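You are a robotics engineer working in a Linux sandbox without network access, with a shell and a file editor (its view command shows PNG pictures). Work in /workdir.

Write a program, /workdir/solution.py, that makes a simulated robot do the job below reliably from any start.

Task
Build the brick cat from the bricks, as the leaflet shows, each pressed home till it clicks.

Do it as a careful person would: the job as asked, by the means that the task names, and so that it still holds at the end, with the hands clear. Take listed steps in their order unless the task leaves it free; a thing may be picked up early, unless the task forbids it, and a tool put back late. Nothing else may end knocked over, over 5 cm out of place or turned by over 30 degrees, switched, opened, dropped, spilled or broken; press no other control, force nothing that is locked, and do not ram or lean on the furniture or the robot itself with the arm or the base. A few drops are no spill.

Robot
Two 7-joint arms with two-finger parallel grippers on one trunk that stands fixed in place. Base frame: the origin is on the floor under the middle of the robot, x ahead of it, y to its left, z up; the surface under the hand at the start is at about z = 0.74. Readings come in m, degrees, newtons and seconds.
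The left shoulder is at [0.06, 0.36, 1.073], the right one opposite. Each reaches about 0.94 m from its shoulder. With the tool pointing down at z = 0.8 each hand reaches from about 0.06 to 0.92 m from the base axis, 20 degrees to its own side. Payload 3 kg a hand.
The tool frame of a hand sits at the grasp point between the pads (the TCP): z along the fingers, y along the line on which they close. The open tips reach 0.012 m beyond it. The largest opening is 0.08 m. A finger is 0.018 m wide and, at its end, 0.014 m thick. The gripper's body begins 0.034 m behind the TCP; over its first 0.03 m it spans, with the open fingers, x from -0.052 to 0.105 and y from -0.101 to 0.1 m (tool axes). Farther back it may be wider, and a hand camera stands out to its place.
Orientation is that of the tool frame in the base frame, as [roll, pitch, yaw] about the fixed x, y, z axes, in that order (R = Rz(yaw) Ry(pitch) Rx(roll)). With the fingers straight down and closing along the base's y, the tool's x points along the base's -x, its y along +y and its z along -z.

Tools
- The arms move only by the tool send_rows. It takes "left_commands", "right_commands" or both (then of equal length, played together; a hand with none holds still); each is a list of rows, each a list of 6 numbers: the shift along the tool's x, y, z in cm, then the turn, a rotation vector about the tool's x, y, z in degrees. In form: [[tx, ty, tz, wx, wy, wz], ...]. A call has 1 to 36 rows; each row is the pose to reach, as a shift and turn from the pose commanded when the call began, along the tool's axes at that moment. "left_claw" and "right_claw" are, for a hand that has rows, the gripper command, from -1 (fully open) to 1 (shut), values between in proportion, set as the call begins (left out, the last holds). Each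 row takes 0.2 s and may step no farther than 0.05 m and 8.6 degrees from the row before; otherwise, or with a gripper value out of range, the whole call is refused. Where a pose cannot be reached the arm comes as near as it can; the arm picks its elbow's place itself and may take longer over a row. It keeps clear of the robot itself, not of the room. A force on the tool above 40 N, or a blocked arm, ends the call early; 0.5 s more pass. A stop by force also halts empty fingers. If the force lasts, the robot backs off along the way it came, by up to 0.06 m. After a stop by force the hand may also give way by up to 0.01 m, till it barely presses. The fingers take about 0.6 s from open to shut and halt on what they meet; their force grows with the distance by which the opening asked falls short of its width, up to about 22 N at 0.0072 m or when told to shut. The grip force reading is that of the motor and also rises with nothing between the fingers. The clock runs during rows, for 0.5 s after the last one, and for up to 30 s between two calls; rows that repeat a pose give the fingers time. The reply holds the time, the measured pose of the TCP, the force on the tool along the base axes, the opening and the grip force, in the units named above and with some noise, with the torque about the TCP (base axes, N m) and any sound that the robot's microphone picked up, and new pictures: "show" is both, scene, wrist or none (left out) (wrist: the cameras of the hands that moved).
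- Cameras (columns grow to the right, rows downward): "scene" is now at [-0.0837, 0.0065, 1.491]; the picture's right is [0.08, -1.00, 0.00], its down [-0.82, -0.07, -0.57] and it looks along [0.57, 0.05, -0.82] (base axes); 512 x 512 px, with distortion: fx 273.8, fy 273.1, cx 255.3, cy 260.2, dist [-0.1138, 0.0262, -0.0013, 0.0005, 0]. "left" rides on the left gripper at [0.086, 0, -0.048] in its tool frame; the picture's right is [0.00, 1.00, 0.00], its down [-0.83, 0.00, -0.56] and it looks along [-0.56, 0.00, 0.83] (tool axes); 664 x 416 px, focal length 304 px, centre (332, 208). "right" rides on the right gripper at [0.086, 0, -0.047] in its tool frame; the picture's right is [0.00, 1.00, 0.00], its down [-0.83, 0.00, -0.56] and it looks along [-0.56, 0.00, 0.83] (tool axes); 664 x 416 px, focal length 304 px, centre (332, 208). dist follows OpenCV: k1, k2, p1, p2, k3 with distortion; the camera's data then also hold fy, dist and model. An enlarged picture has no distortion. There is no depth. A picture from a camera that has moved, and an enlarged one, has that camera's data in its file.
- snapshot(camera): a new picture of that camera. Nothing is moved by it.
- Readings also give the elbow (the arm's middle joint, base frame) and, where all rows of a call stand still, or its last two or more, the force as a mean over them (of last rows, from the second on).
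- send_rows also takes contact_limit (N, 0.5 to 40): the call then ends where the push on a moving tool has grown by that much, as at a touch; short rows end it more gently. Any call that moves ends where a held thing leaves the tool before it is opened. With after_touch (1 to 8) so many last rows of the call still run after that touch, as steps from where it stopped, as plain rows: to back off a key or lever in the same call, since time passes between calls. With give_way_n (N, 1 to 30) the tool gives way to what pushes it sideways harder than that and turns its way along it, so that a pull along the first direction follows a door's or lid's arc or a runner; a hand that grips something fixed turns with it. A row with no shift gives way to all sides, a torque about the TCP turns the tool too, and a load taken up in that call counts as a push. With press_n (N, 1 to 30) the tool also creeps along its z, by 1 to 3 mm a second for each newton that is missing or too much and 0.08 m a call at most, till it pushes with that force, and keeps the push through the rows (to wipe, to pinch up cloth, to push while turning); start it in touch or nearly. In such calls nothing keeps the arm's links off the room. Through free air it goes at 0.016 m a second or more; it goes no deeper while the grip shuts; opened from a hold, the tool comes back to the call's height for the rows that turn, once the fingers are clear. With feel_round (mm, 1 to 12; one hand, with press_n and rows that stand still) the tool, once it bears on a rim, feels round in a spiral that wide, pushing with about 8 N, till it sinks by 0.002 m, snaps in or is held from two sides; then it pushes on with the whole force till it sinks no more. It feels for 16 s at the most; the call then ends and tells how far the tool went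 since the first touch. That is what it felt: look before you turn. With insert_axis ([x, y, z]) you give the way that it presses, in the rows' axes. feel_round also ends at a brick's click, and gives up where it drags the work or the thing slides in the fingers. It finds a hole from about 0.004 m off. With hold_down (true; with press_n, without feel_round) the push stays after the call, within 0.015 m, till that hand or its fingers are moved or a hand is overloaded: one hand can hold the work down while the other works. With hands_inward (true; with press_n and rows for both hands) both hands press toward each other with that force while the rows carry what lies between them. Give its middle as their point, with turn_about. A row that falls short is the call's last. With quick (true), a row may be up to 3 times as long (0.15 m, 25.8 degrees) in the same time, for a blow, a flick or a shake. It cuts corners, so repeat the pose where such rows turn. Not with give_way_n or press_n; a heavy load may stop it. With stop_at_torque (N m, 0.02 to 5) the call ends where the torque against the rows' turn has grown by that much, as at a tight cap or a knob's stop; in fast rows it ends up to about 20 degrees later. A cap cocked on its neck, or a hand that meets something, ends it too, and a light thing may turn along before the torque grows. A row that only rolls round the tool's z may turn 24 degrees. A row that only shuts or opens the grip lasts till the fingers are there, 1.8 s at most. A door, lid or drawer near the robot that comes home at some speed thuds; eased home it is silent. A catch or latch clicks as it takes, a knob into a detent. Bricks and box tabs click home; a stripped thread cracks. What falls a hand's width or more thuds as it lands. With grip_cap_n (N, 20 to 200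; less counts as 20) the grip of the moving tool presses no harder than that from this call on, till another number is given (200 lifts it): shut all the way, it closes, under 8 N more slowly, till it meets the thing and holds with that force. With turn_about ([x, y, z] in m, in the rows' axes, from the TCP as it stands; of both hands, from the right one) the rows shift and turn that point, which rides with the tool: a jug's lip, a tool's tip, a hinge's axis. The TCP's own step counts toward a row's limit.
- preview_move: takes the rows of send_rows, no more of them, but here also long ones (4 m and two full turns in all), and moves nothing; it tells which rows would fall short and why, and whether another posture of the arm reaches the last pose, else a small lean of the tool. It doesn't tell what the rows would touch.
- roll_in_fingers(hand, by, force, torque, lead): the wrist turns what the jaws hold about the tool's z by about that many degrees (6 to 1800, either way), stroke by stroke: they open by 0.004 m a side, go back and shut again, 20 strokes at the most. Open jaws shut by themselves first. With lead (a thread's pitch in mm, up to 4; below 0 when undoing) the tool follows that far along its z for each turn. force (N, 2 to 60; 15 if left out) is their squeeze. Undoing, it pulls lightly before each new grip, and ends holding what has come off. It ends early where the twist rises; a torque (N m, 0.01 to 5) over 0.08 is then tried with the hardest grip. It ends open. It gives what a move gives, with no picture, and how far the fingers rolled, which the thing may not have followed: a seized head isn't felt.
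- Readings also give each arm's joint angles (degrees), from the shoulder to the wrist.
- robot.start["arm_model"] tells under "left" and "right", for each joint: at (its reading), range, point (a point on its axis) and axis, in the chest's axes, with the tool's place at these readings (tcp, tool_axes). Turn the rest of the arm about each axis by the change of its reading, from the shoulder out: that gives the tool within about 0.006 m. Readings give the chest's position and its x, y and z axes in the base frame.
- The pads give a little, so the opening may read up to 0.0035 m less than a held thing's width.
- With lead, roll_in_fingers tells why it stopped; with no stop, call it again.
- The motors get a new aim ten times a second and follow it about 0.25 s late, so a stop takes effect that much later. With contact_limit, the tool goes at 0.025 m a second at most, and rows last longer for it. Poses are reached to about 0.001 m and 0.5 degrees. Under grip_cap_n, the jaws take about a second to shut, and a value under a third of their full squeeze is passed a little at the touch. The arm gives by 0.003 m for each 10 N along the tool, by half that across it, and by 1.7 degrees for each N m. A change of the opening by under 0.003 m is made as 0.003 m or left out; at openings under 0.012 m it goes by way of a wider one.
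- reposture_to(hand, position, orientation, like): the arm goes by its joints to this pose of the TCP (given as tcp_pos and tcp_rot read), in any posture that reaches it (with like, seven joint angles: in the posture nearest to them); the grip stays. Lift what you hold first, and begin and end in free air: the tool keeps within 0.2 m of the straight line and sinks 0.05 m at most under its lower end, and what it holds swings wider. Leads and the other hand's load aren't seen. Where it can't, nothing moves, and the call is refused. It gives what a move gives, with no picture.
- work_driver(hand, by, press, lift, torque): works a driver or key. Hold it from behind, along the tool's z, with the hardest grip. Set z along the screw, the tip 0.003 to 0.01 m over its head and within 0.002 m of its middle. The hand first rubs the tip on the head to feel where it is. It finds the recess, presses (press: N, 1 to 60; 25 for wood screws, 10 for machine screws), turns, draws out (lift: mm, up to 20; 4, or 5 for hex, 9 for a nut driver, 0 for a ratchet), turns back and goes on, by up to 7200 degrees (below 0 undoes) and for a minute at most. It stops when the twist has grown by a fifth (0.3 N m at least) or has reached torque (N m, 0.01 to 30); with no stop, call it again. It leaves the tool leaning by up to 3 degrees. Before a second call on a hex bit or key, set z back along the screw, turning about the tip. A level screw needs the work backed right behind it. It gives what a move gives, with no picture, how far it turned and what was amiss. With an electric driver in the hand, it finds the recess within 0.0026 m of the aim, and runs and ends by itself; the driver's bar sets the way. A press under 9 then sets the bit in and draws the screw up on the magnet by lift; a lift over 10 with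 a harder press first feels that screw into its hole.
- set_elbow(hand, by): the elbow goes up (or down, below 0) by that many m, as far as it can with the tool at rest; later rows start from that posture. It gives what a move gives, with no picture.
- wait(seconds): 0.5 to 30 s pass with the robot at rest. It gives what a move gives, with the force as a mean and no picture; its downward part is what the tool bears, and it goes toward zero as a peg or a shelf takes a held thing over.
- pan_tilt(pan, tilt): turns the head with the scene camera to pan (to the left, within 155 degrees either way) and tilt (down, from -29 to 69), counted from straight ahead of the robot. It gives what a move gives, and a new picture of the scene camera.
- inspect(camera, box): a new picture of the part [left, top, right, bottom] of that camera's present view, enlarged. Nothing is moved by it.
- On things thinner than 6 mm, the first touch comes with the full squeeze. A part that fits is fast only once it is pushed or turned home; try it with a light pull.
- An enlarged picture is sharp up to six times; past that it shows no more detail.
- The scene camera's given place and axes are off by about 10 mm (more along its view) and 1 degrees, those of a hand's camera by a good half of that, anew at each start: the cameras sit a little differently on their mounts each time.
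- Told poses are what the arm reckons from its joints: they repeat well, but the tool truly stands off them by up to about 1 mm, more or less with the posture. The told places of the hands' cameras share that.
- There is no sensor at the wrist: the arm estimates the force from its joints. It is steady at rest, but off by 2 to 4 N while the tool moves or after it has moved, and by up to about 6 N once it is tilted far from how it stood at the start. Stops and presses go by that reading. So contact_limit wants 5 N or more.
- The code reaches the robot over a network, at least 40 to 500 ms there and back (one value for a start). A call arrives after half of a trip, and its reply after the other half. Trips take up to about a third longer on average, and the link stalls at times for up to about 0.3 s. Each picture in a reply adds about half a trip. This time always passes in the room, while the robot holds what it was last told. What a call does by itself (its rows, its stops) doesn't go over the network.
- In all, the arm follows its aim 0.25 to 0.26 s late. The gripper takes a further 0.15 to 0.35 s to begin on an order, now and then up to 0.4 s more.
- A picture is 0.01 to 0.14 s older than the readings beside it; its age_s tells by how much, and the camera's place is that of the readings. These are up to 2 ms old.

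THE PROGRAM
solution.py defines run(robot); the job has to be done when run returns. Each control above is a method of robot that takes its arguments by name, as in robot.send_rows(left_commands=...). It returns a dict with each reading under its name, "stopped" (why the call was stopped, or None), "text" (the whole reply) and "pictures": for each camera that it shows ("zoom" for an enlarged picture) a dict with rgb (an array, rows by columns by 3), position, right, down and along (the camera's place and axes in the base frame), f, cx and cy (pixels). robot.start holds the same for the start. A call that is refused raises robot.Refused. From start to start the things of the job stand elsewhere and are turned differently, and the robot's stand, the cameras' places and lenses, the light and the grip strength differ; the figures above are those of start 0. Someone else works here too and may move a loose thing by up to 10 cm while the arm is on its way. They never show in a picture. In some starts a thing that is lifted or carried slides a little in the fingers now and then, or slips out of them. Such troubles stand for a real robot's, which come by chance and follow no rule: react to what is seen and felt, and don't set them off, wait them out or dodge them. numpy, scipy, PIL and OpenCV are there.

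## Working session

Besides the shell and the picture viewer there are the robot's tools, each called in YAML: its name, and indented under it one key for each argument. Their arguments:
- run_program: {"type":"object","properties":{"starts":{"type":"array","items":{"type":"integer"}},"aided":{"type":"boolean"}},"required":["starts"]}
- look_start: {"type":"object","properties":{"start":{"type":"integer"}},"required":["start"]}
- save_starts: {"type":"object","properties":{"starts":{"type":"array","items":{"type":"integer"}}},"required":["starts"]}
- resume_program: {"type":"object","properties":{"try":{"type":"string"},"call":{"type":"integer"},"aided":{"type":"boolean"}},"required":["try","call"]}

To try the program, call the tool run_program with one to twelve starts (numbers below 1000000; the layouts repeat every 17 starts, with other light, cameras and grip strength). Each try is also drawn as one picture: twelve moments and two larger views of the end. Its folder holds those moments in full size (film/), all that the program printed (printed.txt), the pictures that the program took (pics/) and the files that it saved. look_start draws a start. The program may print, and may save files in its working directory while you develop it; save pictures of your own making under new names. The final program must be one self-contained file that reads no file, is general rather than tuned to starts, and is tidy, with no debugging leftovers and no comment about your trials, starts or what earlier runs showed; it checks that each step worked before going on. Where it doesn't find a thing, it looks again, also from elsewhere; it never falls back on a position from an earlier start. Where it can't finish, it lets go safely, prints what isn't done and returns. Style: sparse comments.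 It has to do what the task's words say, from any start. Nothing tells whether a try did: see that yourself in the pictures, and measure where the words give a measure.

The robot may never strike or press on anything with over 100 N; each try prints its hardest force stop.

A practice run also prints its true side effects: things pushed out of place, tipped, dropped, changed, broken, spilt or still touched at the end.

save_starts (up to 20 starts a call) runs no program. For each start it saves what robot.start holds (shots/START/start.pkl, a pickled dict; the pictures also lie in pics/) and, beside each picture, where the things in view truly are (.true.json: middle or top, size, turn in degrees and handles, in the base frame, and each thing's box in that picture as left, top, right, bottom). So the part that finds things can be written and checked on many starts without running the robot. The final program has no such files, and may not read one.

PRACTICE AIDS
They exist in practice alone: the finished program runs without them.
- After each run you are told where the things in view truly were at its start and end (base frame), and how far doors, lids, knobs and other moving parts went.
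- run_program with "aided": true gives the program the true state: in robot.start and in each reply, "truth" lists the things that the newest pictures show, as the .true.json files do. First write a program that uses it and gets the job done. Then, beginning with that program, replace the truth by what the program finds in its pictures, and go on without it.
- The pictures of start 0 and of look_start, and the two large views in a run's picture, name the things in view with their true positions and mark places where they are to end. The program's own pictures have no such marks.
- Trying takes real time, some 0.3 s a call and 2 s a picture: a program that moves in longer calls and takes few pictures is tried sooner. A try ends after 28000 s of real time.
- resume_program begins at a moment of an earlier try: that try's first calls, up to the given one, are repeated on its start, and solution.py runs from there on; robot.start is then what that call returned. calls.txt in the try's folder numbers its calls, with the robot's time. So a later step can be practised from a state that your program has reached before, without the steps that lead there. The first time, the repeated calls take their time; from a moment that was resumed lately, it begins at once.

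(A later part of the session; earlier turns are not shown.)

View /workdir/runs/003_start0/film.png

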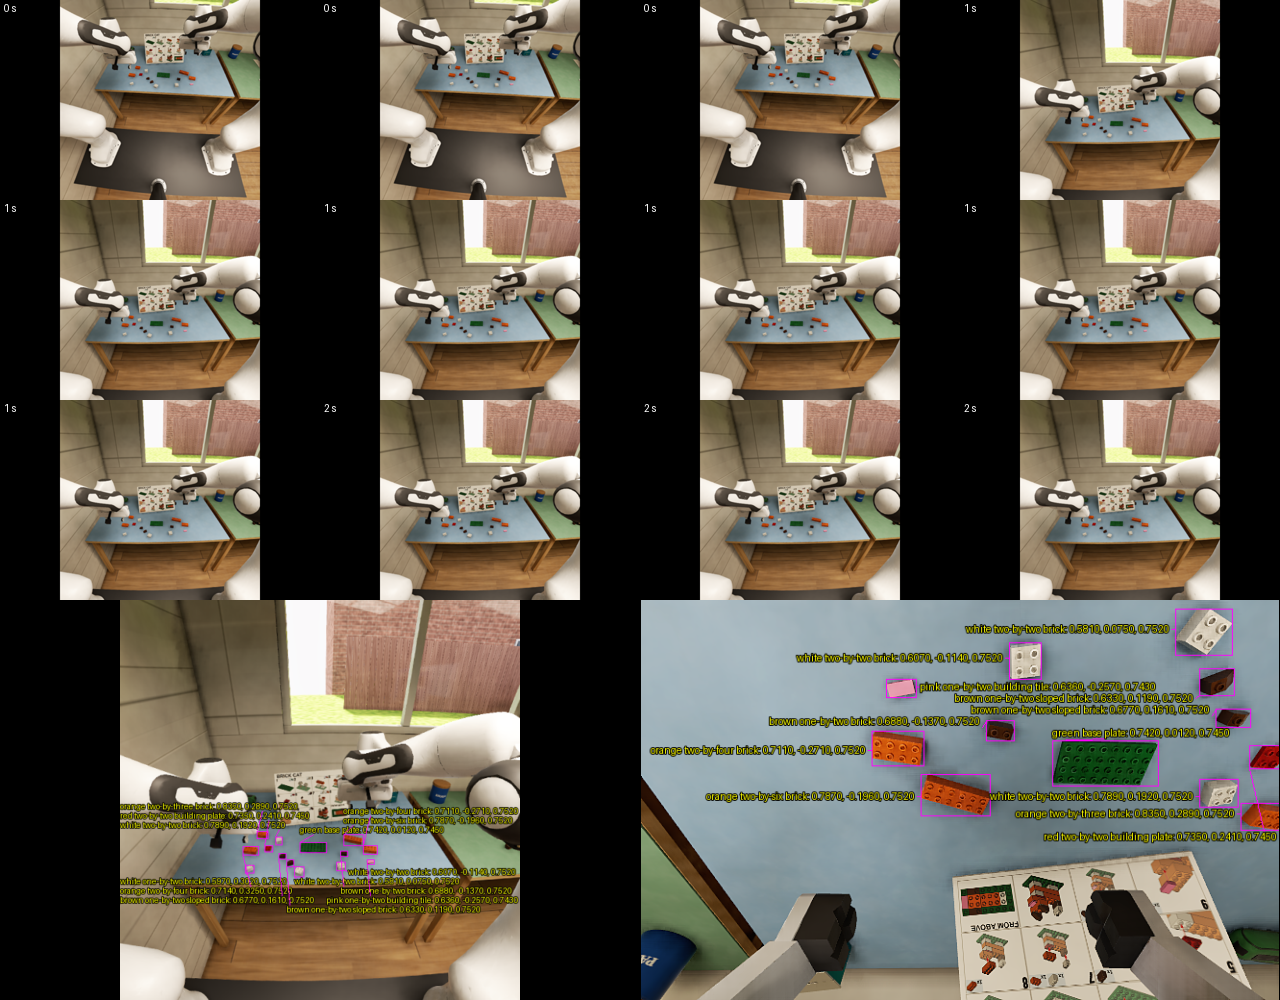

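```bash
cd /workdir; grep -oh '{"name": "leaflet[^}]*}' shots/*/pics/*.true.json
cat > solution.py <<'E'
import numpy as np
from scipy.spatial.transform import Rotation as Rot
def Rm(rpy): return Rot.from_euler('xyz',rpy,degrees=True).as_matrix()
def run(robot):
    r=robot.start
    L=[t for t in r['truth'] if t['name']=='leaflet'] if 'truth' in r else []
    print(r.get('truth'))
    c=np.array(L[0]['centre']) if L else np.array([0.97,0,0.87])
    R0=Rm(r['right_tcp_rot']); p0=np.array(r['right_tcp_pos'])
    R1=Rot.from_euler('y',-20,degrees=True).as_matrix()@Rm([180,0,180])
    look=R1@np.array([-0.56,0,0.83])
    cam=c-look*0.36+np.array([0,0,0.03])
    p1=cam-R1@np.array([0.086,0,-0.048])
    n=14
    d=R0.T@(p1-p0)*100; w=Rot.from_matrix(R0.T@R1).as_rotvec(degrees=True)
    r=robot.send_rows(right_commands=[list(d*(i+1)/n)+list(w*(i+1)/n) for i in range(n)],show='both')
    print(r['text'])
    print({k:v for k,v in r.items() if k not in('pictures','text','truth')})
    for i in range(4):
        for j in range(3):
            x=160+i*86; y=60+j*90
            robot.inspect(camera='right',box=[x-15,y-5,x+115,y+95])
    robot.inspect(camera='right',box=[130,60,534,356])
E
```

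```text
{"name": "leaflet", "centre": [0.967, 0.018, 0.873], "size": [0.42, 0.193, 0.265], "yaw": -99.0, "tilt": 0, "foot_top_z": [0.74, 1.005], "box": [28, 306, 341, 416]}
{"name": "leaflet", "centre": [0.967, 0.018, 0.873], "size": [0.42, 0.193, 0.265], "yaw": -99.0, "tilt": 0, "foot_top_z": [0.74, 1.005], "box": [311, 219, 640, 416]}
{"name": "leaflet", "centre": [0.967, 0.018, 0.873], "size": [0.42, 0.193, 0.265], "yaw": -99.0, "tilt": 0, "foot_top_z": [0.74, 1.005], "box": [213, 168, 298, 237]}
{"name": "leaflet", "centre": [0.933, -0.072, 0.873], "size": [0.42, 0.193, 0.265], "yaw": -85.0, "tilt": 0, "foot_top_z": [0.74, 1.005], "box": [0, 337, 244, 416]}
{"name": "leaflet", "centre": [0.933, -0.072, 0.873], "size": [0.42, 0.193, 0.265], "yaw": -85.0, "tilt": 0, "foot_top_z": [0.74, 1.005], "box": [192, 217, 550, 416]}
{"name": "leaflet", "centre": [0.933, -0.072, 0.873], "size": [0.42, 0.193, 0.265], "yaw": -85.0, "tilt": 0, "foot_top_z": [0.74, 1.005], "box": [195, 155, 313, 242]}
{"name": "leaflet", "centre": [1.006, -0.039, 0.873], "size": [0.42, 0.193, 0.265], "yaw": -106.0, "tilt": 0, "foot_top_z": [0.74, 1.005], "box": [0, 290, 270, 416]}
{"name": "leaflet", "centre": [1.006, -0.039, 0.873], "size": [0.42, 0.193, 0.265], "yaw": -106.0, "tilt": 0, "foot_top_z": [0.74, 1.005], "box": [257, 218, 557, 416]}
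{"name": "leaflet", "centre": [1.006, -0.039, 0.873], "size": [0.42, 0.193, 0.265], "yaw": -106.0, "tilt": 0, "foot_top_z": [0.74, 1.005], "box": [224, 173, 308, 244]}
{"name": "leaflet", "centre": [1.047, -0.011, 0.873], "size": [0.42, 0.193, 0.265], "yaw": -106.0, "tilt": 0, "foot_top_z": [0.74, 1.005], "box": [0, 297, 297, 416]}
{"name": "leaflet", "centre": [1.047, -0.011, 0.873], "size": [0.42, 0.193, 0.265], "yaw": -106.0, "tilt": 0, "foot_top_z": [0.74, 1.005], "box": [277, 260, 570, 416]}
{"name": "leaflet", "centre": [1.047, -0.011, 0.873], "size": [0.42, 0.193, 0.265], "yaw": -106.0, "tilt": 0, "foot_top_z": [0.74, 1.005], "box": [243, 189, 336, 274]}
{"name": "leaflet", "centre": [0.978, -0.079, 0.873], "size": [0.42, 0.193, 0.265], "yaw": -76.0, "tilt": 0, "foot_top_z": [0.74, 1.005], "box": [30, 302, 293, 416]}
{"name": "leaflet", "centre": [0.978, -0.079, 0.873], "size": [0.42, 0.193, 0.265], "yaw": -76.0, "tilt": 0, "foot_top_z": [0.74, 1.005], "box": [252, 236, 584, 416]}
{"name": "leaflet", "centre": [0.978, -0.079, 0.873], "size": [0.42, 0.193, 0.265], "yaw": -76.0, "tilt": 0, "foot_top_z": [0.74, 1.005], "box": [269, 202, 357, 268]}
{"name": "leaflet", "centre": [0.992, -0.067, 0.873], "size": [0.42, 0.193, 0.265], "yaw": -73.0, "tilt": 0, "foot_top_z": [0.74, 1.005], "box": [76, 296, 311, 416]}
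{"name": "leaflet", "centre": [0.992, -0.067, 0.873], "size": [0.42, 0.193, 0.265], "yaw": -73.0, "tilt": 0, "foot_top_z": [0.74, 1.005], "box": [304, 286, 664, 416]}
{"name": "leaflet", "centre": [0.992, -0.067, 0.873], "size": [0.42, 0.193, 0.265], "yaw": -73.0, "tilt": 0, "foot_top_z": [0.74, 1.005], "box": [211, 166, 294, 240]}
```

run_program:
  starts: [1]
  aided: true

```text
start 1: the program ran to its end; ended at 9 s after 14 calls; force stops 0; side effects: none; picture: runs/004_start1/film.png
truly, at the start (base frame, m): green base plate middle [0.692, -0.029, 0.745], turned -107.0 degrees; white two-by-two brick middle [0.788, -0.029, 0.752], turned 86.0 degrees; white two-by-two brick middle [0.68, 0.076, 0.752], turned 82.0 degrees; orange two-by-six brick middle [0.789, -0.233, 0.752], turned 98.0 degrees; orange two-by-four brick middle [0.787, -0.121, 0.752], turned 105.0 degrees; white two-by-two brick middle [0.762, 0.21, 0.752], turned 54.0 degrees; red two-by-two building plate middle [0.785, 0.271, 0.745], turned 93.0 degrees; brown one-by-two brick middle [0.732, -0.168, 0.752], turned 110.0 degrees; orange two-by-three brick middle [0.883, 0.296, 0.752], turned 117.0 degrees; white one-by-two brick middle [0.629, 0.328, 0.752], turned 93.0 degrees; orange two-by-four brick middle [0.712, 0.302, 0.752], turned -59.0 degrees; pink one-by-two building tile middle [0.565, -0.08, 0.743], turned -99.0 degrees; brown one-by-two sloped brick middle [0.592, 0.049, 0.752], turned 53.0 degrees; brown one-by-two sloped brick middle [0.708, 0.222, 0.752], turned 71.0 degrees; leaflet middle [0.967, 0.018, 0.873], turned -99.0 degrees
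truly, at the end (base frame, m): green base plate middle [0.692, -0.029, 0.745], turned -107.0 degrees; white two-by-two brick middle [0.788, -0.029, 0.752], turned 86.0 degrees; white two-by-two brick middle [0.68, 0.076, 0.752], turned 82.0 degrees; orange two-by-six brick middle [0.789, -0.233, 0.752], turned 98.0 degrees; orange two-by-four brick middle [0.787, -0.121, 0.752], turned 105.0 degrees; white two-by-two brick middle [0.762, 0.21, 0.752], turned 54.0 degrees; red two-by-two building plate middle [0.785, 0.271, 0.745], turned 93.0 degrees; brown one-by-two brick middle [0.732, -0.168, 0.752], turned 110.0 degrees; orange two-by-three brick middle [0.883, 0.296, 0.752], turned 117.0 degrees; white one-by-two brick middle [0.629, 0.328, 0.752], turned 93.0 degrees; orange two-by-four brick middle [0.712, 0.302, 0.752], turned -59.0 degrees; pink one-by-two building tile middle [0.565, -0.08, 0.743], turned -99.0 degrees; brown one-by-two sloped brick middle [0.592, 0.049, 0.752], turned 53.0 degrees; brown one-by-two sloped brick middle [0.708, 0.222, 0.752], turned 71.0 degrees; leaflet middle [0.967, 0.018, 0.873], turned -99.0 degrees
tilt': 0, 'foot_top_z': [0.74, 0.763]}, {'name': 'orange two-by-four brick', 'centre': [0.712, 0.302, 0.752], 'size': [0.064, 0.032, 0.023], 'yaw': -59.0, 'tilt': 0, 'foot_top_z': [0.74, 0.763]}, {'name': 'pink one-by-two building tile', 'centre': [0.565, -0.08, 0.743], 'size': [0.032, 0.016, 0.006], 'yaw': -99.0, 'tilt': 0, 'foot_top_z': [0.74, 0.746]}, {'name': 'brown one-by-two sloped brick', 'centre': [0.592, 0.049, 0.752], 'size': [0.032, 0.016, 0.023], 'yaw': 53.0, 'tilt': 0, 'foot_top_z': [0.74, 0.763]}, {'name': 'brown one-by-two sloped brick', 'centre': [0.708, 0.222, 0.752], 'size': [0.032, 0.016, 0.023], 'yaw': 71.0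, 'tilt': 0, 'foot_top_z': [0.74, 0.763]}, {'name': 'leaflet', 'centre': [0.967, 0.018, 0.873], 'size': [0.42, 0.193, 0.265], 'yaw': -99.0, 'tilt': 0, 'foot_top_z': [0.74, 1.005]}]
time_s: 3.6
left_tcp_pos: [0.5244, 0.2252, 1.0027]
left_tcp_rot: [-180.0, 0.0, 180.0]
left_wrist_force: [0.3, 0.6, -0.1]
left_torque: [0.02, 0.04, 0.01]
left_opening: 0.0801
left_grip_force: 0.1
left_joint angles: [9.5, -6.0, 6.7, 136.3, 0.9, 49.6, 15.6]
left_elbow: [0.106, 0.3431, 1.3959]
right_tcp_pos: [0.773, 0.0185, 1.0996]
right_tcp_rot: [-179.8, 20.0, -180.0]
right_wrist_force: [-1.2, 0.4, -1.5]
right_torque: [-0.26, -0.13, 0.08]
right_opening: 0.0801
right_grip_force: 0.0
right_joint angles: [27.8, 40.8, 3.5, 59.7, -13.9, 62.7, 34.7]
right_elbow: [0.295, -0.2299, 1.258]
right joints allow a turn about the tool's z of: [90.0, -250.0]
chest position: [0.0002, 0.0002, 1.0732]
chest axes: [[1.0, 0.0001, -0.0001], [-0.0001, 1.0, -0.0001], [0.0001, 0.0001, 1.0]]
head pan, tilt: [1.5, 46.0]
{'stopped': None, 'time_s': 3.6, 'left_tcp_pos': [0.5244, 0.2252, 1.0027], 'left_tcp_rot': [-180.0, 0.0, 180.0], 'left_wrist_force': [0.3, 0.6, -0.1], 'left_torque': [0.02, 0.04, 0.01], 'left_opening': 0.0801, 'left_grip_force': 0.1, 'left_joint angles': [9.5, -6.0, 6.7, 136.3, 0.9, 49.6, 15.6], 'left_elbow': [0.106, 0.3431, 1.3959], 'right_tcp_pos': [0.773, 0.0185, 1.0996], 'right_tcp_rot': [-179.8, 20.0, -180.0], 'right_wrist_force': [-1.2, 0.4, -1.5], 'right_torque': [-0.26, -0.13, 0.08], 'right_opening': 0.0801, 'right_grip_force': 0.0, 'right_joint angles': [27.8, 40.8, 3.5, 59.7, -13.9, 62.7, 34.7], 'right_elbow': [0.295, -0.2299, 1.258], "right joints allow a turn about the tool's z of": [90.0, -250.0], 'chest position': [0.0002, 0.0002, 1.0732], 'chest axes': [[1.0, 0.0001, -0.0001], [-0.0001, 1.0,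 -0.0001], [0.0001, 0.0001, 1.0]], 'head pan, tilt': [1.5, 46.0]}
```

View /workdir/runs/004_start1/pics/001_right.png

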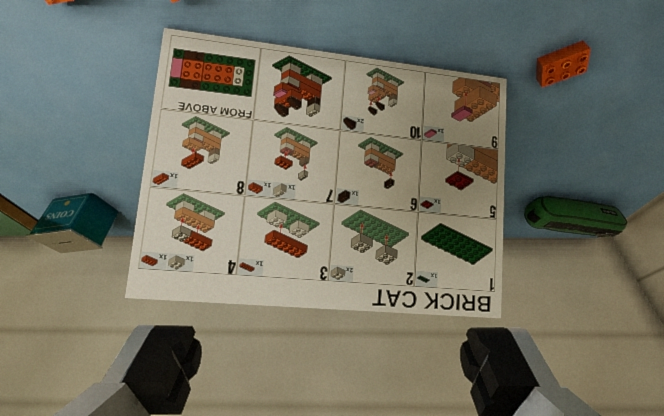

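```bash
cd /workdir; ls runs/004_start1/pics
```

```text
000_left.json
000_left.png
000_right.json
000_right.png
000_scene.json
000_scene.png
001_right.json
001_right.png
001_scene.json
001_scene.png
002_zoom.json
002_zoom.png
003_zoom.json
003_zoom.png
004_zoom.json
004_zoom.png
005_zoom.json
005_zoom.png
006_zoom.json
006_zoom.png
007_zoom.json
007_zoom.png
008_zoom.json
008_zoom.png
009_zoom.json
009_zoom.png
010_zoom.json
010_zoom.png
011_zoom.json
011_zoom.png
012_zoom.json
012_zoom.png
013_zoom.json
013_zoom.png
015_zoom.json
015_zoom.png
```

```bash
cd /workdir; cat > mosaic.py <<'E'
import json,cv2,numpy as np,glob,sys
d='runs/004_start1/pics/'
b=json.load(open(d+'001_right.json'))
src=np.float32([[499,318],[125,298],[164,28],[506,78]])
W,H=2520,1782
Hm=cv2.getPerspectiveTransform(np.float32([[0,0],[W,0],[W,H],[0,H]]),src)
out=cv2.warpPerspective(cv2.imread(d+'001_right.png'),Hm,(W,H),flags=cv2.WARP_INVERSE_MAP|cv2.INTER_CUBIC)
for f in [d+'015_zoom.png']+sorted(glob.glob(d+'*_zoom.png'))[:-1]:
    z=json.load(open(f[:-3]+'json')); im=cv2.imread(f); s=z['f']/b['f']
    K=np.array([[s,0,z['cx']-s*b['cx']],[0,s,z['cy']-s*b['cy']],[0,0,1]])
    w=cv2.warpPerspective(im,K@Hm,(W,H),flags=cv2.WARP_INVERSE_MAP|cv2.INTER_CUBIC)
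    m=cv2.warpPerspective(np.full(im.shape[:2],255,np.uint8),K@Hm,(W,H),flags=cv2.WARP_INVERSE_MAP)
    m=cv2.erode(m,np.ones((9,9)))>0
    out[m]=w[m]
print(im.shape,z)
out=np.clip(out*1.6,0,255).astype(np.uint8)
cv2.imwrite('pics/leaf.png',out)
cv2.imwrite('pics/leaf_a.png',out[200:1250,:1270]);cv2.imwrite('pics/leaf_b.png',out[200:1250,1250:]);cv2.imwrite('pics/leaf_c.png',out[1200:,:1270]);cv2.imwrite('pics/leaf_d.png',out[1200:,1250:])
E
python3 mosaic.py
```

```text
(416, 664, 3) {'position': [0.6758, 0.0181, 1.1153], 'right': [0.0012, 1.0, -0.0021], 'down': [0.5848, 0.001, 0.8112], 'along': [0.8112, -0.0022, -0.5848], 'f': 1264.0, 'cx': -233.8, 'cy': -112.3, 'age_s': 0.04}
```

View /workdir/pics/leaf_a.png

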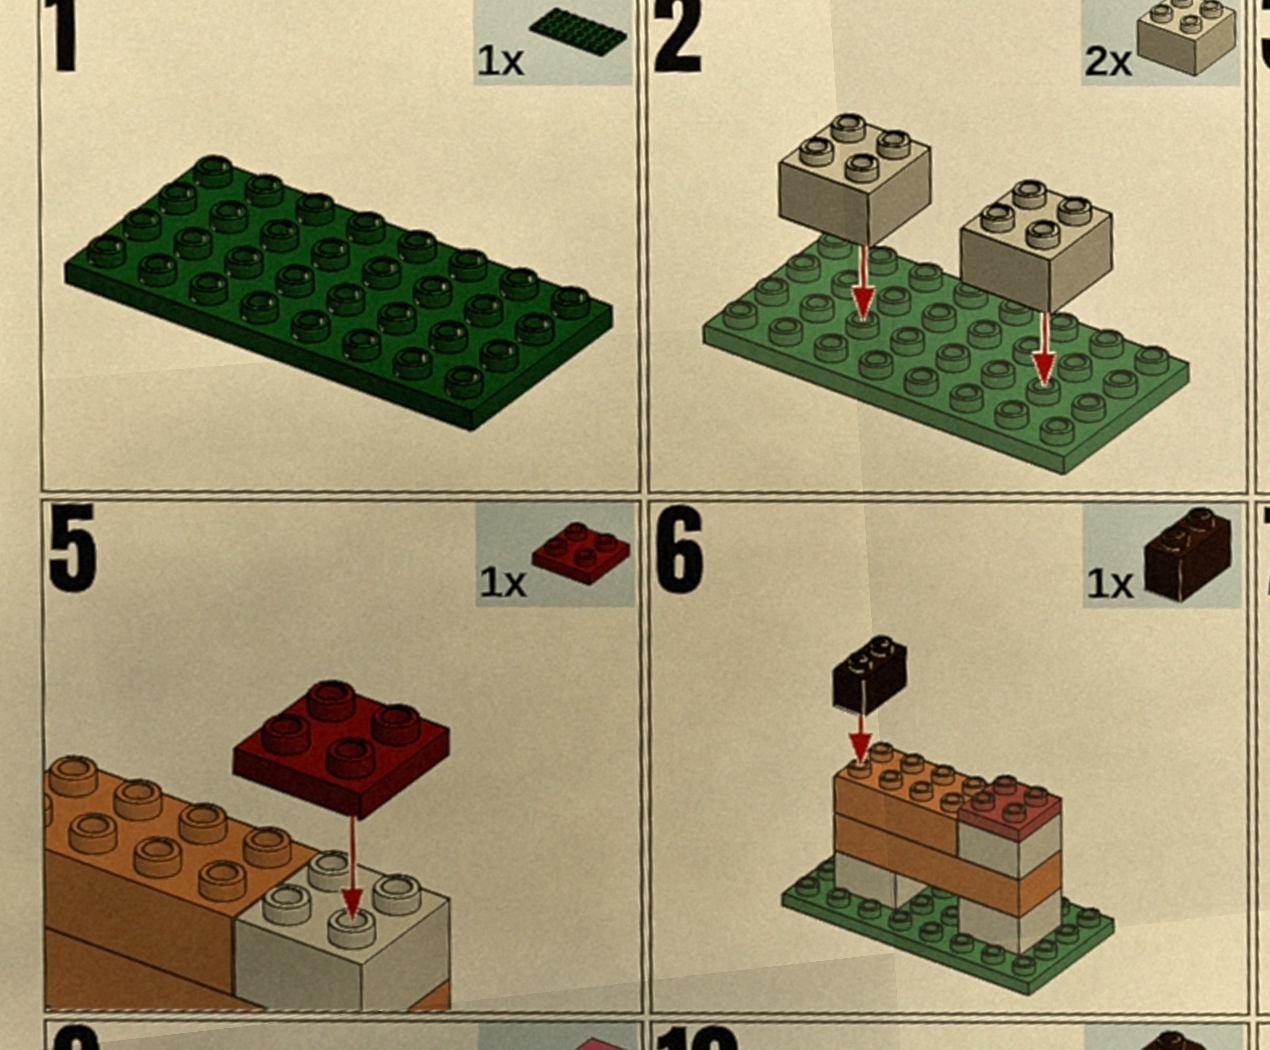

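View /workdir/pics/leaf_b.png

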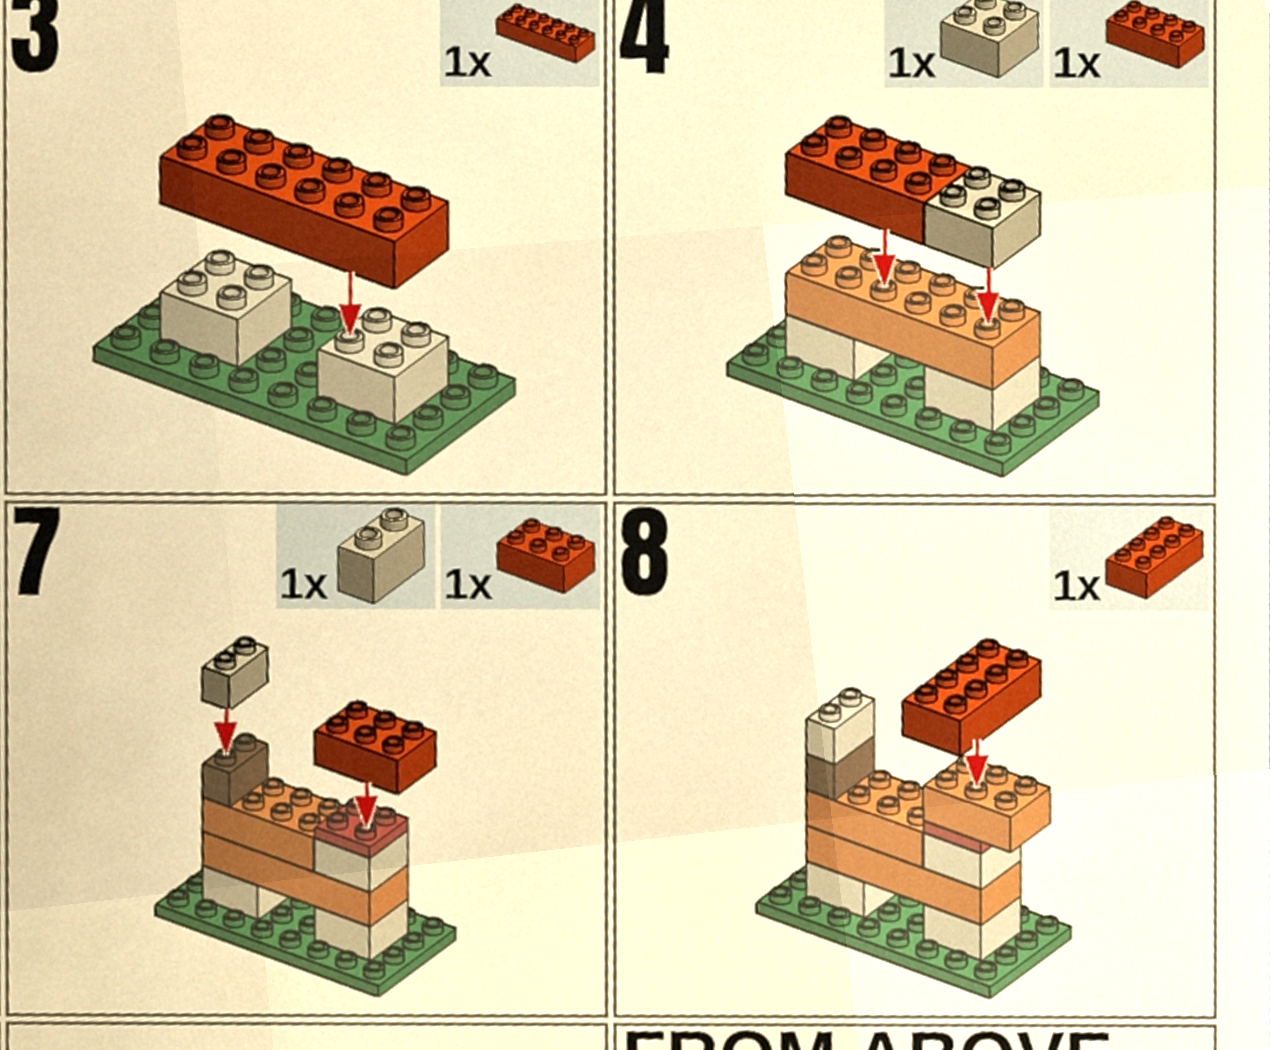

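View /workdir/pics/leaf_c.png

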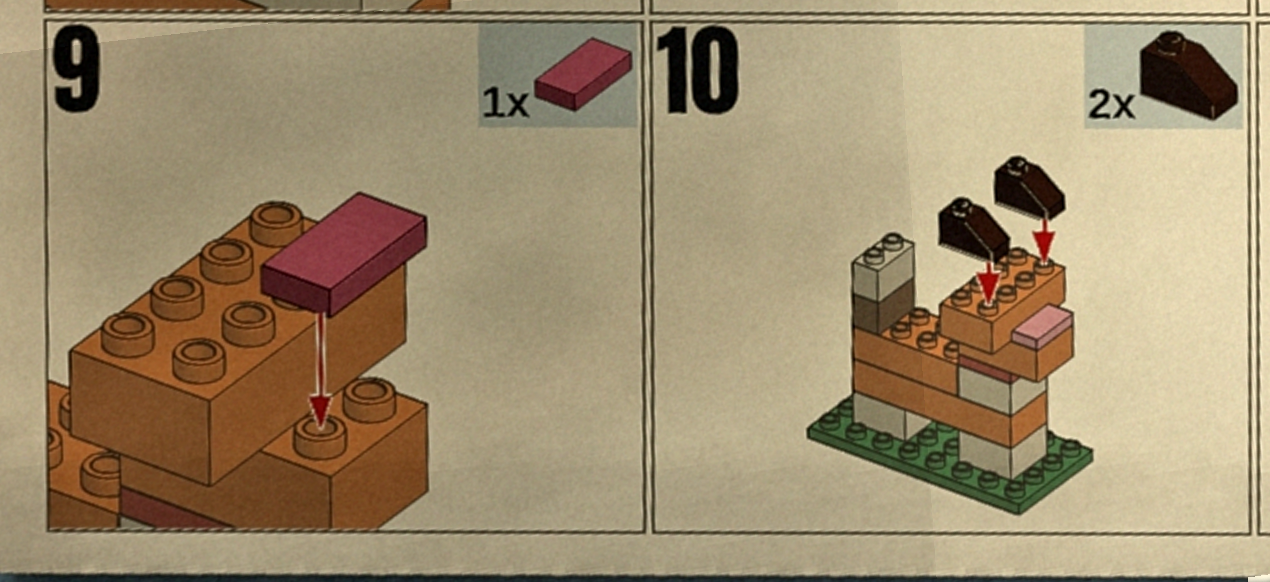

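View /workdir/pics/leaf_d.png

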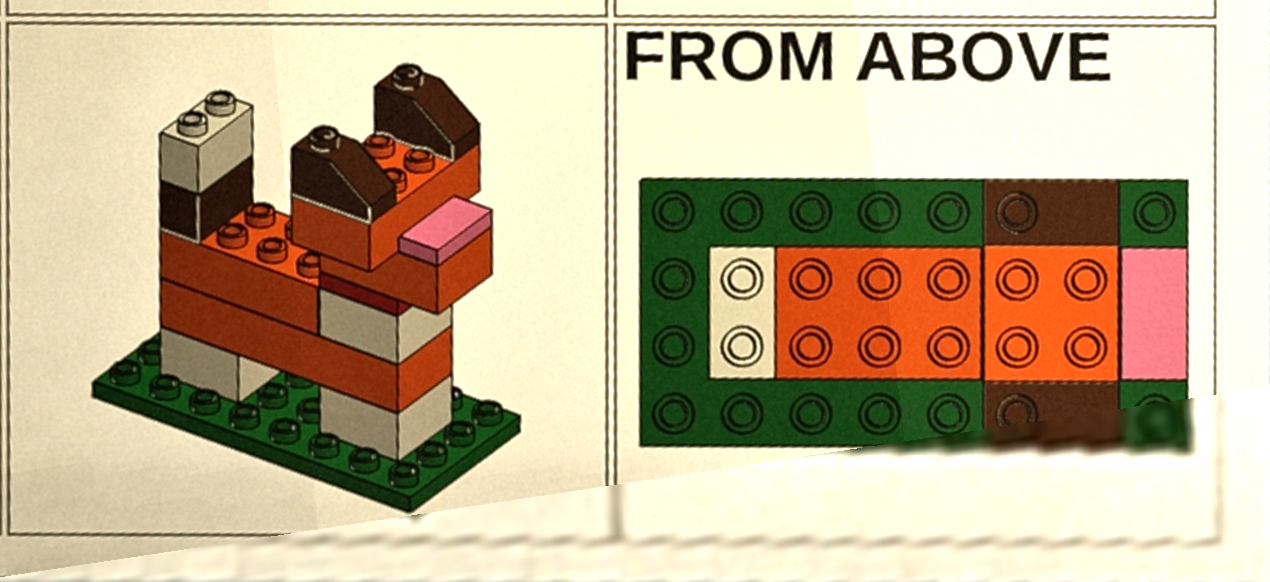

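```bash
cd /workdir
python3 - <<'E'
import cv2,numpy as np
ims=[cv2.resize(cv2.imread(f'shots/{s}/pics/000_right.png'),(415,260),interpolation=cv2.INTER_AREA) for s in range(1,17)]
cv2.imwrite('pics/sheet.png',np.vstack([np.hstack(ims[i*4:i*4+4]) for i in range(4)]))
E
```

```text
(no output)
```

View /workdir/pics/sheet.png

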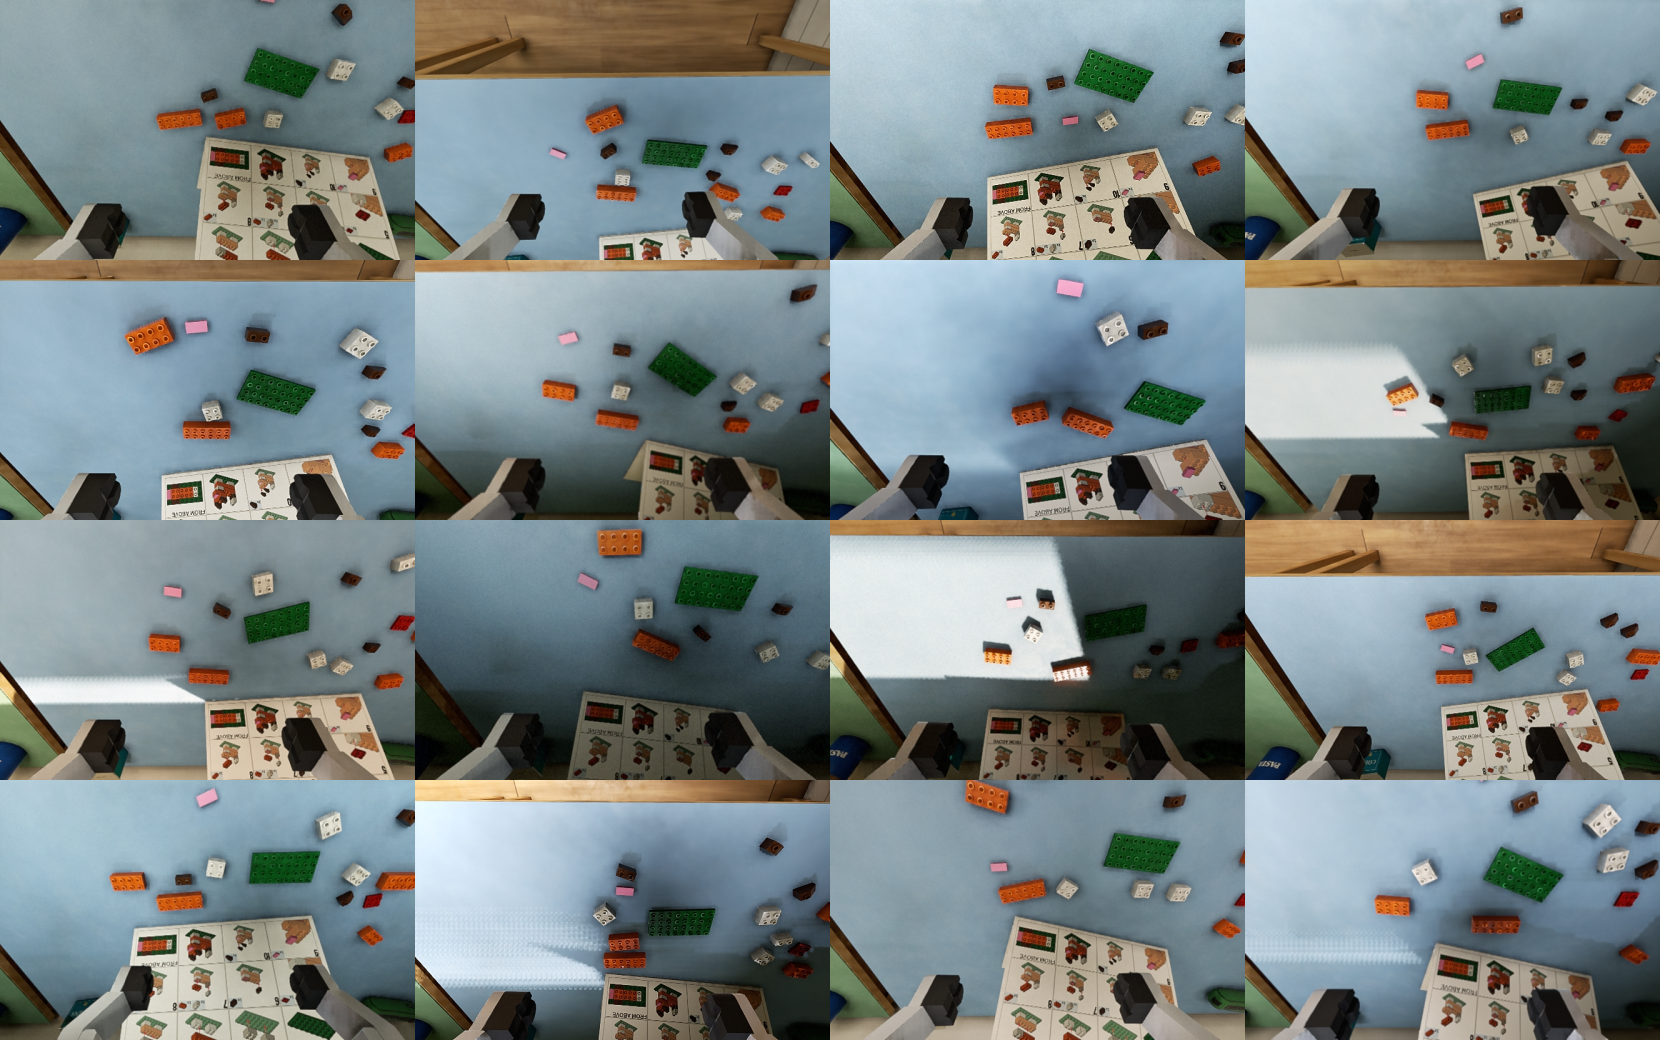

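```bash
cd /workdir; mkdir -p exp; cat > exp/base.py <<'E'
import numpy as np, pickle, os
from scipy.spatial.transform import Rotation as Rot
def Rm(rpy): return Rot.from_euler('xyz',rpy,degrees=True).as_matrix()
def Rz(a): return Rot.from_euler('z',a,degrees=True).as_matrix()
def Ry(a): return Rot.from_euler('y',a,degrees=True).as_matrix()
def Rx(a): return Rot.from_euler('x',a,degrees=True).as_matrix()
DOWN=np.diag([-1.,1,-1])
def tool(psi,lean=0): return Rz(psi)@Ry(-lean)@DOWN
class Bot:
    def __init__(s,robot):
        s.robot=robot; s.r=robot.start; s.log=[]; s.truth={}
        s.see(s.r)
    def see(s,r,tag=''):
        s.r=r
        if r.get('truth'): s.truth=r['truth']
        return r
    def pose(s,h): return np.array(s.r[h+'_tcp_pos']),Rm(s.r[h+'_tcp_rot'])
    def rows(s,h,way,step=0.04,astep=8.0):
        p0,R0=s.pose(h); p,R=p0,R0; rows=[]
        for q,Q in way:
            q=np.array(q,float); w=Rot.from_matrix(R.T@Q).as_rotvec()
            n=max(1,int(np.ceil(max(np.linalg.norm(q-p)/step,np.degrees(np.linalg.norm(w))/astep))))
            for i in range(1,n+1):
                pp=p+(q-p)*i/n; RR=R@Rot.from_rotvec(w*i/n).as_matrix()
                rows.append([float(v) for v in np.r_[R0.T@(pp-p0)*100,Rot.from_matrix(R0.T@RR).as_rotvec(degrees=True)]])
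            p,R=q,Q
        return rows
    def go(s,h,way,opening=None,step=0.04,hold=0,**kw):
        rows=s.rows(h,way,step); rows+= [rows[-1]]*hold
        if opening is not None: kw[h+'_claw']=float(np.clip(1-opening/0.04,-1,1))
        r=s.see(s.robot.send_rows(**{h+'_commands':rows},**kw))
        p,R=s.pose(h)
        print(f"t={r['time_s']:.1f} go {h} err {np.round((p-way[-1][0])*1e3,2)} {np.round(Rot.from_matrix(R@way[-1][1].T).as_rotvec(degrees=True),2)} F {r[h+'_wrist_force']} op {r[h+'_opening']} {r[h+'_grip_force']} {r['stopped'] or ''} {s.extra(r)}")
        return r
    def extra(s,r):
        return [l for l in r['text'].split('\n') if not l.startswith(('time_s','left_','right_','chest','head','right joints','left joints'))] or ''
    def keep(s,tag,h,pic):
        s.log.append(dict(tag=tag,hand=h,pic=pic,pos=s.r[h+'_tcp_pos'],rot=s.r[h+'_tcp_rot'],opening=s.r[h+'_opening'],truth=s.truth,q=s.r[h+'_joint angles']))
    def snap(s,tag,h):
        r=s.robot.snapshot(camera=h); s.truth=r.get('truth') or s.truth; s.keep(tag,h,r['pictures'][h]); return r
    def zoom(s,tag,h,box):
        r=s.robot.inspect(camera=h,box=[int(b) for b in box]); s.keep(tag,h,r['pictures']['zoom']); return r
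    def save(s): pickle.dump(s.log,open('log.pkl','wb'))
def find(T,name): return [t for t in T if t['name']==name]
E
cat exp/base.py > solution.py; cat >> solution.py <<'E'
def run(robot):
    print(os.getcwd(), os.listdir('.'))
    b=Bot(robot); T=robot.start['truth']; h='right'
    pl=find(T,'green base plate')[0]; P=np.array(pl['centre']); pa=pl['yaw']
    b.go('left',[([0.45,0.38,1.0],tool(0))])
    for psi,lean,d in [(0,0,.16),(pa+180,0,.14),(pa+180+80,0,.14),(pa+180-100,-20,.16),(pa+180,-25,.18)]:
        R=tool(psi,lean); look=R@np.array([-.56,0,.83]); p=P-look*d*1.3-R@np.array([.086,0,-.048])
        b.go(h,[(p,R)],hold=1); b.snap('cal',h); b.zoom('calz',h,[182,114,482,302])
    w=min(find(T,'white two-by-two brick'),key=lambda t:t['centre'][1]); W=np.array(w['centre'])
    R=tool((w['yaw']+45)%90-45)
    b.go(h,[(W+[0,0,.09],R)],opening=0.05); b.snap('pre',h)
    g=np.array([W[0],W[1],0.759])
    b.go(h,[(g+[0,0,.03],R)]); b.snap('pre',h); b.zoom('prez',h,[212,220,452,370])
    b.go(h,[(g,R)],step=.015); b.go(h,[(g,R)]); b.snap('at',h)
    r=b.go(h,[(g,R)],opening=0,hold=3); print(r['text']); b.zoom('held',h,[212,266,452,416])
    b.go(h,[(g+[0,0,.05],R)],step=.015); b.zoom('held',h,[212,266,452,416])
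    R=tool(pa+180); t=P+Rz(pa)@[0.032,0,0]; t[2]=0.759+0.0064
    b.go(h,[(t+[0,0,.04],R),(t+[0,0,.012],R)],hold=1); b.go(h,[(t+[0,0,.012],R)]);  b.go(h,[(t+[0,0,.012],R)]); b.snap('hover',h); b.zoom('hoverz',h,[172,216,492,416])
    b.go(h,[(t+[0,0,.005],R)],step=.003)
    for f in (5,10,15,25):
        r=b.see(robot.send_rows(right_commands=[[0]*6]*10,press_n=f)); print(f,b.extra(r),r['stopped'],(b.pose(h)[0]-t)*1e3,r['right_wrist_force'],r['time_s'])
        b.zoom('press',h,[172,216,492,416])
    print(r)
    b.go(h,[b.pose(h)],opening=0.045,hold=3)
    b.go(h,[(t+[0,0,.06],R)],step=.02); b.snap('after',h)
    b.save()
E
sed -i 's/    print(r)$/    print(r["text"], list(r))/' solution.py
```

```text
(no output)
```

run_program:
  starts: [5]
  aided: true

```text
start 5: the program ran to its end; ended at 40 s after 45 calls; force stops 0; side effects: brick cat is still touched; picture: runs/005_start5/film.png
truly, at the start (base frame, m): green base plate middle [0.701, -0.032, 0.745], turned -108.0 degrees; white two-by-two brick middle [0.735, -0.147, 0.752], turned 106.0 degrees; white two-by-two brick middle [0.601, 0.071, 0.752], turned 63.0 degrees; orange two-by-six brick middle [0.788, -0.158, 0.752], turned 90.0 degrees; orange two-by-four brick middle [0.591, -0.242, 0.752], turned 111.0 degrees; white two-by-two brick middle [0.731, 0.162, 0.752], turned 80.0 degrees; red two-by-two building plate middle [0.796, 0.282, 0.745], turned 72.0 degrees; brown one-by-two brick middle [0.589, -0.084, 0.752], turned 84.0 degrees; orange two-by-three brick middle [0.85, 0.249, 0.752], turned 85.0 degrees; white one-by-two brick middle [0.563, 0.221, 0.752], turned 97.0 degrees; orange two-by-four brick middle [0.727, 0.289, 0.752], turned -92.0 degrees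; pink one-by-two building tile middle [0.578, -0.173, 0.743], turned -85.0 degrees; brown one-by-two sloped brick middle [0.652, 0.125, 0.752], turned 84.0 degrees; brown one-by-two sloped brick middle [0.791, 0.187, 0.752], turned 75.0 degrees
truly, at the end (base frame, m): green base plate middle [0.72, -0.032, 0.745], turned -111.0 degrees; white two-by-two brick middle [0.735, -0.147, 0.752], turned 106.0 degrees; white two-by-two brick middle [0.601, 0.071, 0.752], turned 63.0 degrees; orange two-by-six brick middle [0.788, -0.158, 0.752], turned 90.0 degrees; orange two-by-four brick middle [0.591, -0.242, 0.752], turned 111.0 degrees; white two-by-two brick middle [0.731, 0.162, 0.752], turned 80.0 degrees; red two-by-two building plate middle [0.796, 0.282, 0.745], turned 72.0 degrees; brown one-by-two brick middle [0.589, -0.084, 0.752], turned 84.0 degrees; orange two-by-three brick middle [0.85, 0.249, 0.752], turned 85.0 degrees; white one-by-two brick middle [0.563, 0.221, 0.752], turned 97.0 degrees; orange two-by-four brick middle [0.727, 0.289, 0.752], turned -92.0 degrees; pink one-by-two building tile middle [0.578, -0.173, 0.743], turned -85.0 degrees; brown one-by-two sloped brick middle [0.652, 0.125, 0.752], turned 84.0 degrees; brown one-by-two sloped brick middle [0.791, 0.187, 0.752], turned 75.0 degrees; leaflet middle [1.012, -0.05, 0.873], turned -78.0 degrees
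s)']
5  None [19.68854382 28.73380852 76.6       ] [2.0, -0.8, 0.1] 29.9
10  None [14.18854382 40.03380852 36.8       ] [1.4, -1.4, 0.3] 33.0
15 ['right hand out of reach, approached as far as the arm can: row 7 (row 7: joint 2, 7 at its end (1 is at the shoulder); short by 0.0 m and 0.0 degrees)'] None [ 7.88854382 49.33380852 -0.2       ] [2.2, -0.6, -0.2] 35.2
25 ['right hand out of reach, approached as far as the arm can: row 3 (row 3: joint 2, 7 at its end (1 is at the shoulder); short by 0.0 m and 0.0 degrees)'] None [ 7.48854382 51.23380852 -0.3       ] [2.1, -5.2, 21.7] 36.7
time_s: 36.7
left_tcp_pos: [0.4494, 0.3799, 1.0002]
left_tcp_rot: [180.0, 0.0, -180.0]
left_wrist_force: [-1.9, -1.1, 0.9]
left_mean force: [-1.98, -1.08, 0.74]
left_torque: [0.22, -0.26, 0.02]
left_opening: 0.08
left_grip_force: 0.1
left_joint angles: [-1.7, -21.9, -1.2, 153.0, -0.6, 49.0, -2.5]
left_elbow: [0.0181, 0.3609, 1.397]
right_tcp_pos: [0.6986, -0.0112, 0.7651]
right_tcp_rot: [-170.7, -13.3, 78.8]
right_wrist_force: [2.1, -5.2, 21.7]
right_mean force: [0.37, -4.42, 15.73]
right_torque: [-0.18, 0.05, 0.02]
right_opening: 0.0
right_grip_force: 29.4
right_joint angles: [-20.4, 99.0, 84.3, 73.8, -82.6, 74.3, -208.5]
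right_elbow: [0.38, -0.3911, 1.0159]
right hand out of reach, approached as far as the arm can: row 3 (row 3: joint 2, 7 at its end (1 is at the shoulder); short by 0.0 m and 0.0 degrees)
right joints allow a turn about the tool's z of: [330.0, 0.0]
chest position: [-0.0003, -0.0001, 1.0728]
chest axes: [[1.0, 0.0, 0.0005], [0.0, 1.0, 0.0001], [-0.0005, -0.0001, 1.0]]
head pan, tilt: [5.7, 53.0] ['stopped', 'text', 'time_s', 'left_tcp_pos', 'left_tcp_rot', 'left_wrist_force', 'left_mean force', 'left_torque', 'left_opening', 'left_grip_force', 'left_joint angles', 'left_elbow', 'right_tcp_pos', 'right_tcp_rot', 'right_wrist_force', 'right_mean force', 'right_torque', 'right_opening', 'right_grip_force', 'right_joint angles', 'right_elbow', 'right hand out of reach, approached as far as the arm can', "right joints allow a turn about the tool's z of", 'chest position', 'chest axes', 'head pan, tilt', 'truth', 'pictures']
t=39.3 go right err [0.7 1.  3.3] [-0.01 -0.59  0.06] F [0.2, 0.4, 6.0] op 0.0449 0.0  
t=40.1 go right err [  8.19  52.23 -57.  ] [  -7.55   22.68 -170.39] F [0.1, 0.3, 6.2] op 0.0449 0.0  ['right hand out of reach, approached as far as the arm can: row 1 (row 1: joint 2, 7 at its end (1 is at the shoulder); short by 0.01 m and 8.0 degrees)']
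```

```bash
cd /workdir; head -22 runs/005_start5/printed.txt | cut -c1-260; ls runs/005_start5 runs/005_start5/pics | tr '\n' ' '
```

```text
/workdir/runs/005_start5 ['.link', 'solution.py', 'printed.txt', 'pics']
t=1.6 go left err [-0.3  0.2  0. ] [-0.  -0.2 -0. ] F [-0.6, 1.2, 1.6] op 0.08 0.0  
t=3.4 go right err [-0.22  1.3  -0.54] [-0. -0.  0.] F [1.0, 0.1, -0.4] op 0.08 0.1  
t=6.5 go right err [-0.08 -0.26  0.54] [0. 0. 0.] F [1.7, -0.9, -1.5] op 0.08 0.0  
t=10.0 go right err [ 0.54 -0.53  0.04] [-0.05 -0.09  0.2 ] F [1.6, 0.9, 0.0] op 0.08 0.1  
t=14.3 go right err [ 0.75 -0.63 -9.45] [-10.7    5.83 -69.57] F [0.5, -0.2, -0.8] op 0.08 0.1  ['right hand out of reach, approached as far as the arm can: row 15 (row 15: joint 2, 7 at its end (1 is at the shoulder); short by 0.001 m and 8.0 degrees)']
t=15.5 go right err [  6.42 -27.35 -33.46] [ -17.44  -13.39 -168.05] F [0.3, 0.3, -0.7] op 0.08 0.0  ['right hand out of reach, approached as far as the arm can: row 1 (row 1: joint 2, 7 at its end (1 is at the shoulder); short by 0.002 m and 8.0 degrees)']
t=17.4 go right err [-21.1 107.6  21.1] [   2.13   19.42 -114.55] F [0.4, 0.3, -0.6] op 0.05 0.2  ['right hand out of reach, approached as far as the arm can: row 1 (row 1: joint 2, 7 at its end (1 is at the shoulder); short by 0.007 m and 8.0 degrees)']
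t=18.4 go right err [-21.1 107.6  74.1] [   2.13   19.42 -114.55] F [0.3, 0.3, -0.7] op 0.05 0.0  ['right hand out of reach, approached as far as the arm can: row 1 (row 1: joint 2, 7 at its end (1 is at the shoulder); short by 0.009 m and 8.0 degrees)']
t=19.7 go right err [-21.1 107.6 104.1] [   2.13   19.42 -114.55] F [0.5, 0.4, -0.5] op 0.05 0.0  ['right hand out of reach, approached as far as the arm can: row 1 (row 1: joint 2, 7 at its end (1 is at the shoulder); short by 0.01 m and 8.0 degrees)']
t=20.6 go right err [-21.1 107.6 104.1] [   2.13   19.42 -114.55] F [0.4, 0.2, -0.6] op 0.05 0.0  ['right hand out of reach, approached as far as the arm can: row 1 (row 1: joint 2, 7 at its end (1 is at the shoulder); short by 0.01 m and 8.0 degrees)']
t=22.1 go right err [-21.1 107.6 104.1] [   2.13   19.42 -114.55] F [0.7, 0.3, -0.6] op 0.0 29.3  ['right hand out of reach, approached as far as the arm can: row 1 (row 1: joint 2, 7 at its end (1 is at the shoulder); short by 0.01 m and 8.0 degrees)']
time_s: 22.1
left_tcp_pos: [0.4498, 0.3799, 0.9999]
left_tcp_rot: [180.0, 0.0, -180.0]
left_wrist_force: [-1.9, -0.6, 0.4]
left_torque: [0.17, -0.22, 0.0]
left_opening: 0.08
left_grip_force: 0.2
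left_joint angles: [-1.7, -21.9, -1.2, 153.0, -0.6, 49.0, -2.5]
left_elbow: [0.0181, 0.3609, 1.397]
right_tcp_pos: [0.7139, -0.0394, 0.8631]
runs/005_start5: calls.txt film film.png log.pkl pics printed.txt solution.py  runs/005_start5/pics: 000_left.json 000_left.png 000_right.json 000_right.png 000_scene.json 000_scene.png 003_right.json 003_right.png 004_zoom.json 004_zoom.png 007_right.json 007_right.png 008_zoom.json 008_zoom.png 010_right.json 010_right.png 011_zoom.json 011_zoom.png 014_right.json 014_right.png 015_zoom.json 015_zoom.png 017_right.json 017_right.png 018_zoom.json 018_zoom.png 020_right.json 020_right.png 022_right.json 022_right.png 023_zoom.json 023_zoom.png 027_right.json 027_right.png 029_zoom.json 029_zoom.png 031_zoom.json 031_zoom.png 036_right.json 036_right.png 037_zoom.json 037_zoom.png 040_zoom.json 040_zoom.png 043_zoom.json 043_zoom.png 045_zoom.json 045_zoom.png 048_zoom.json 048_zoom.png 051_right.json 051_right.png 
```

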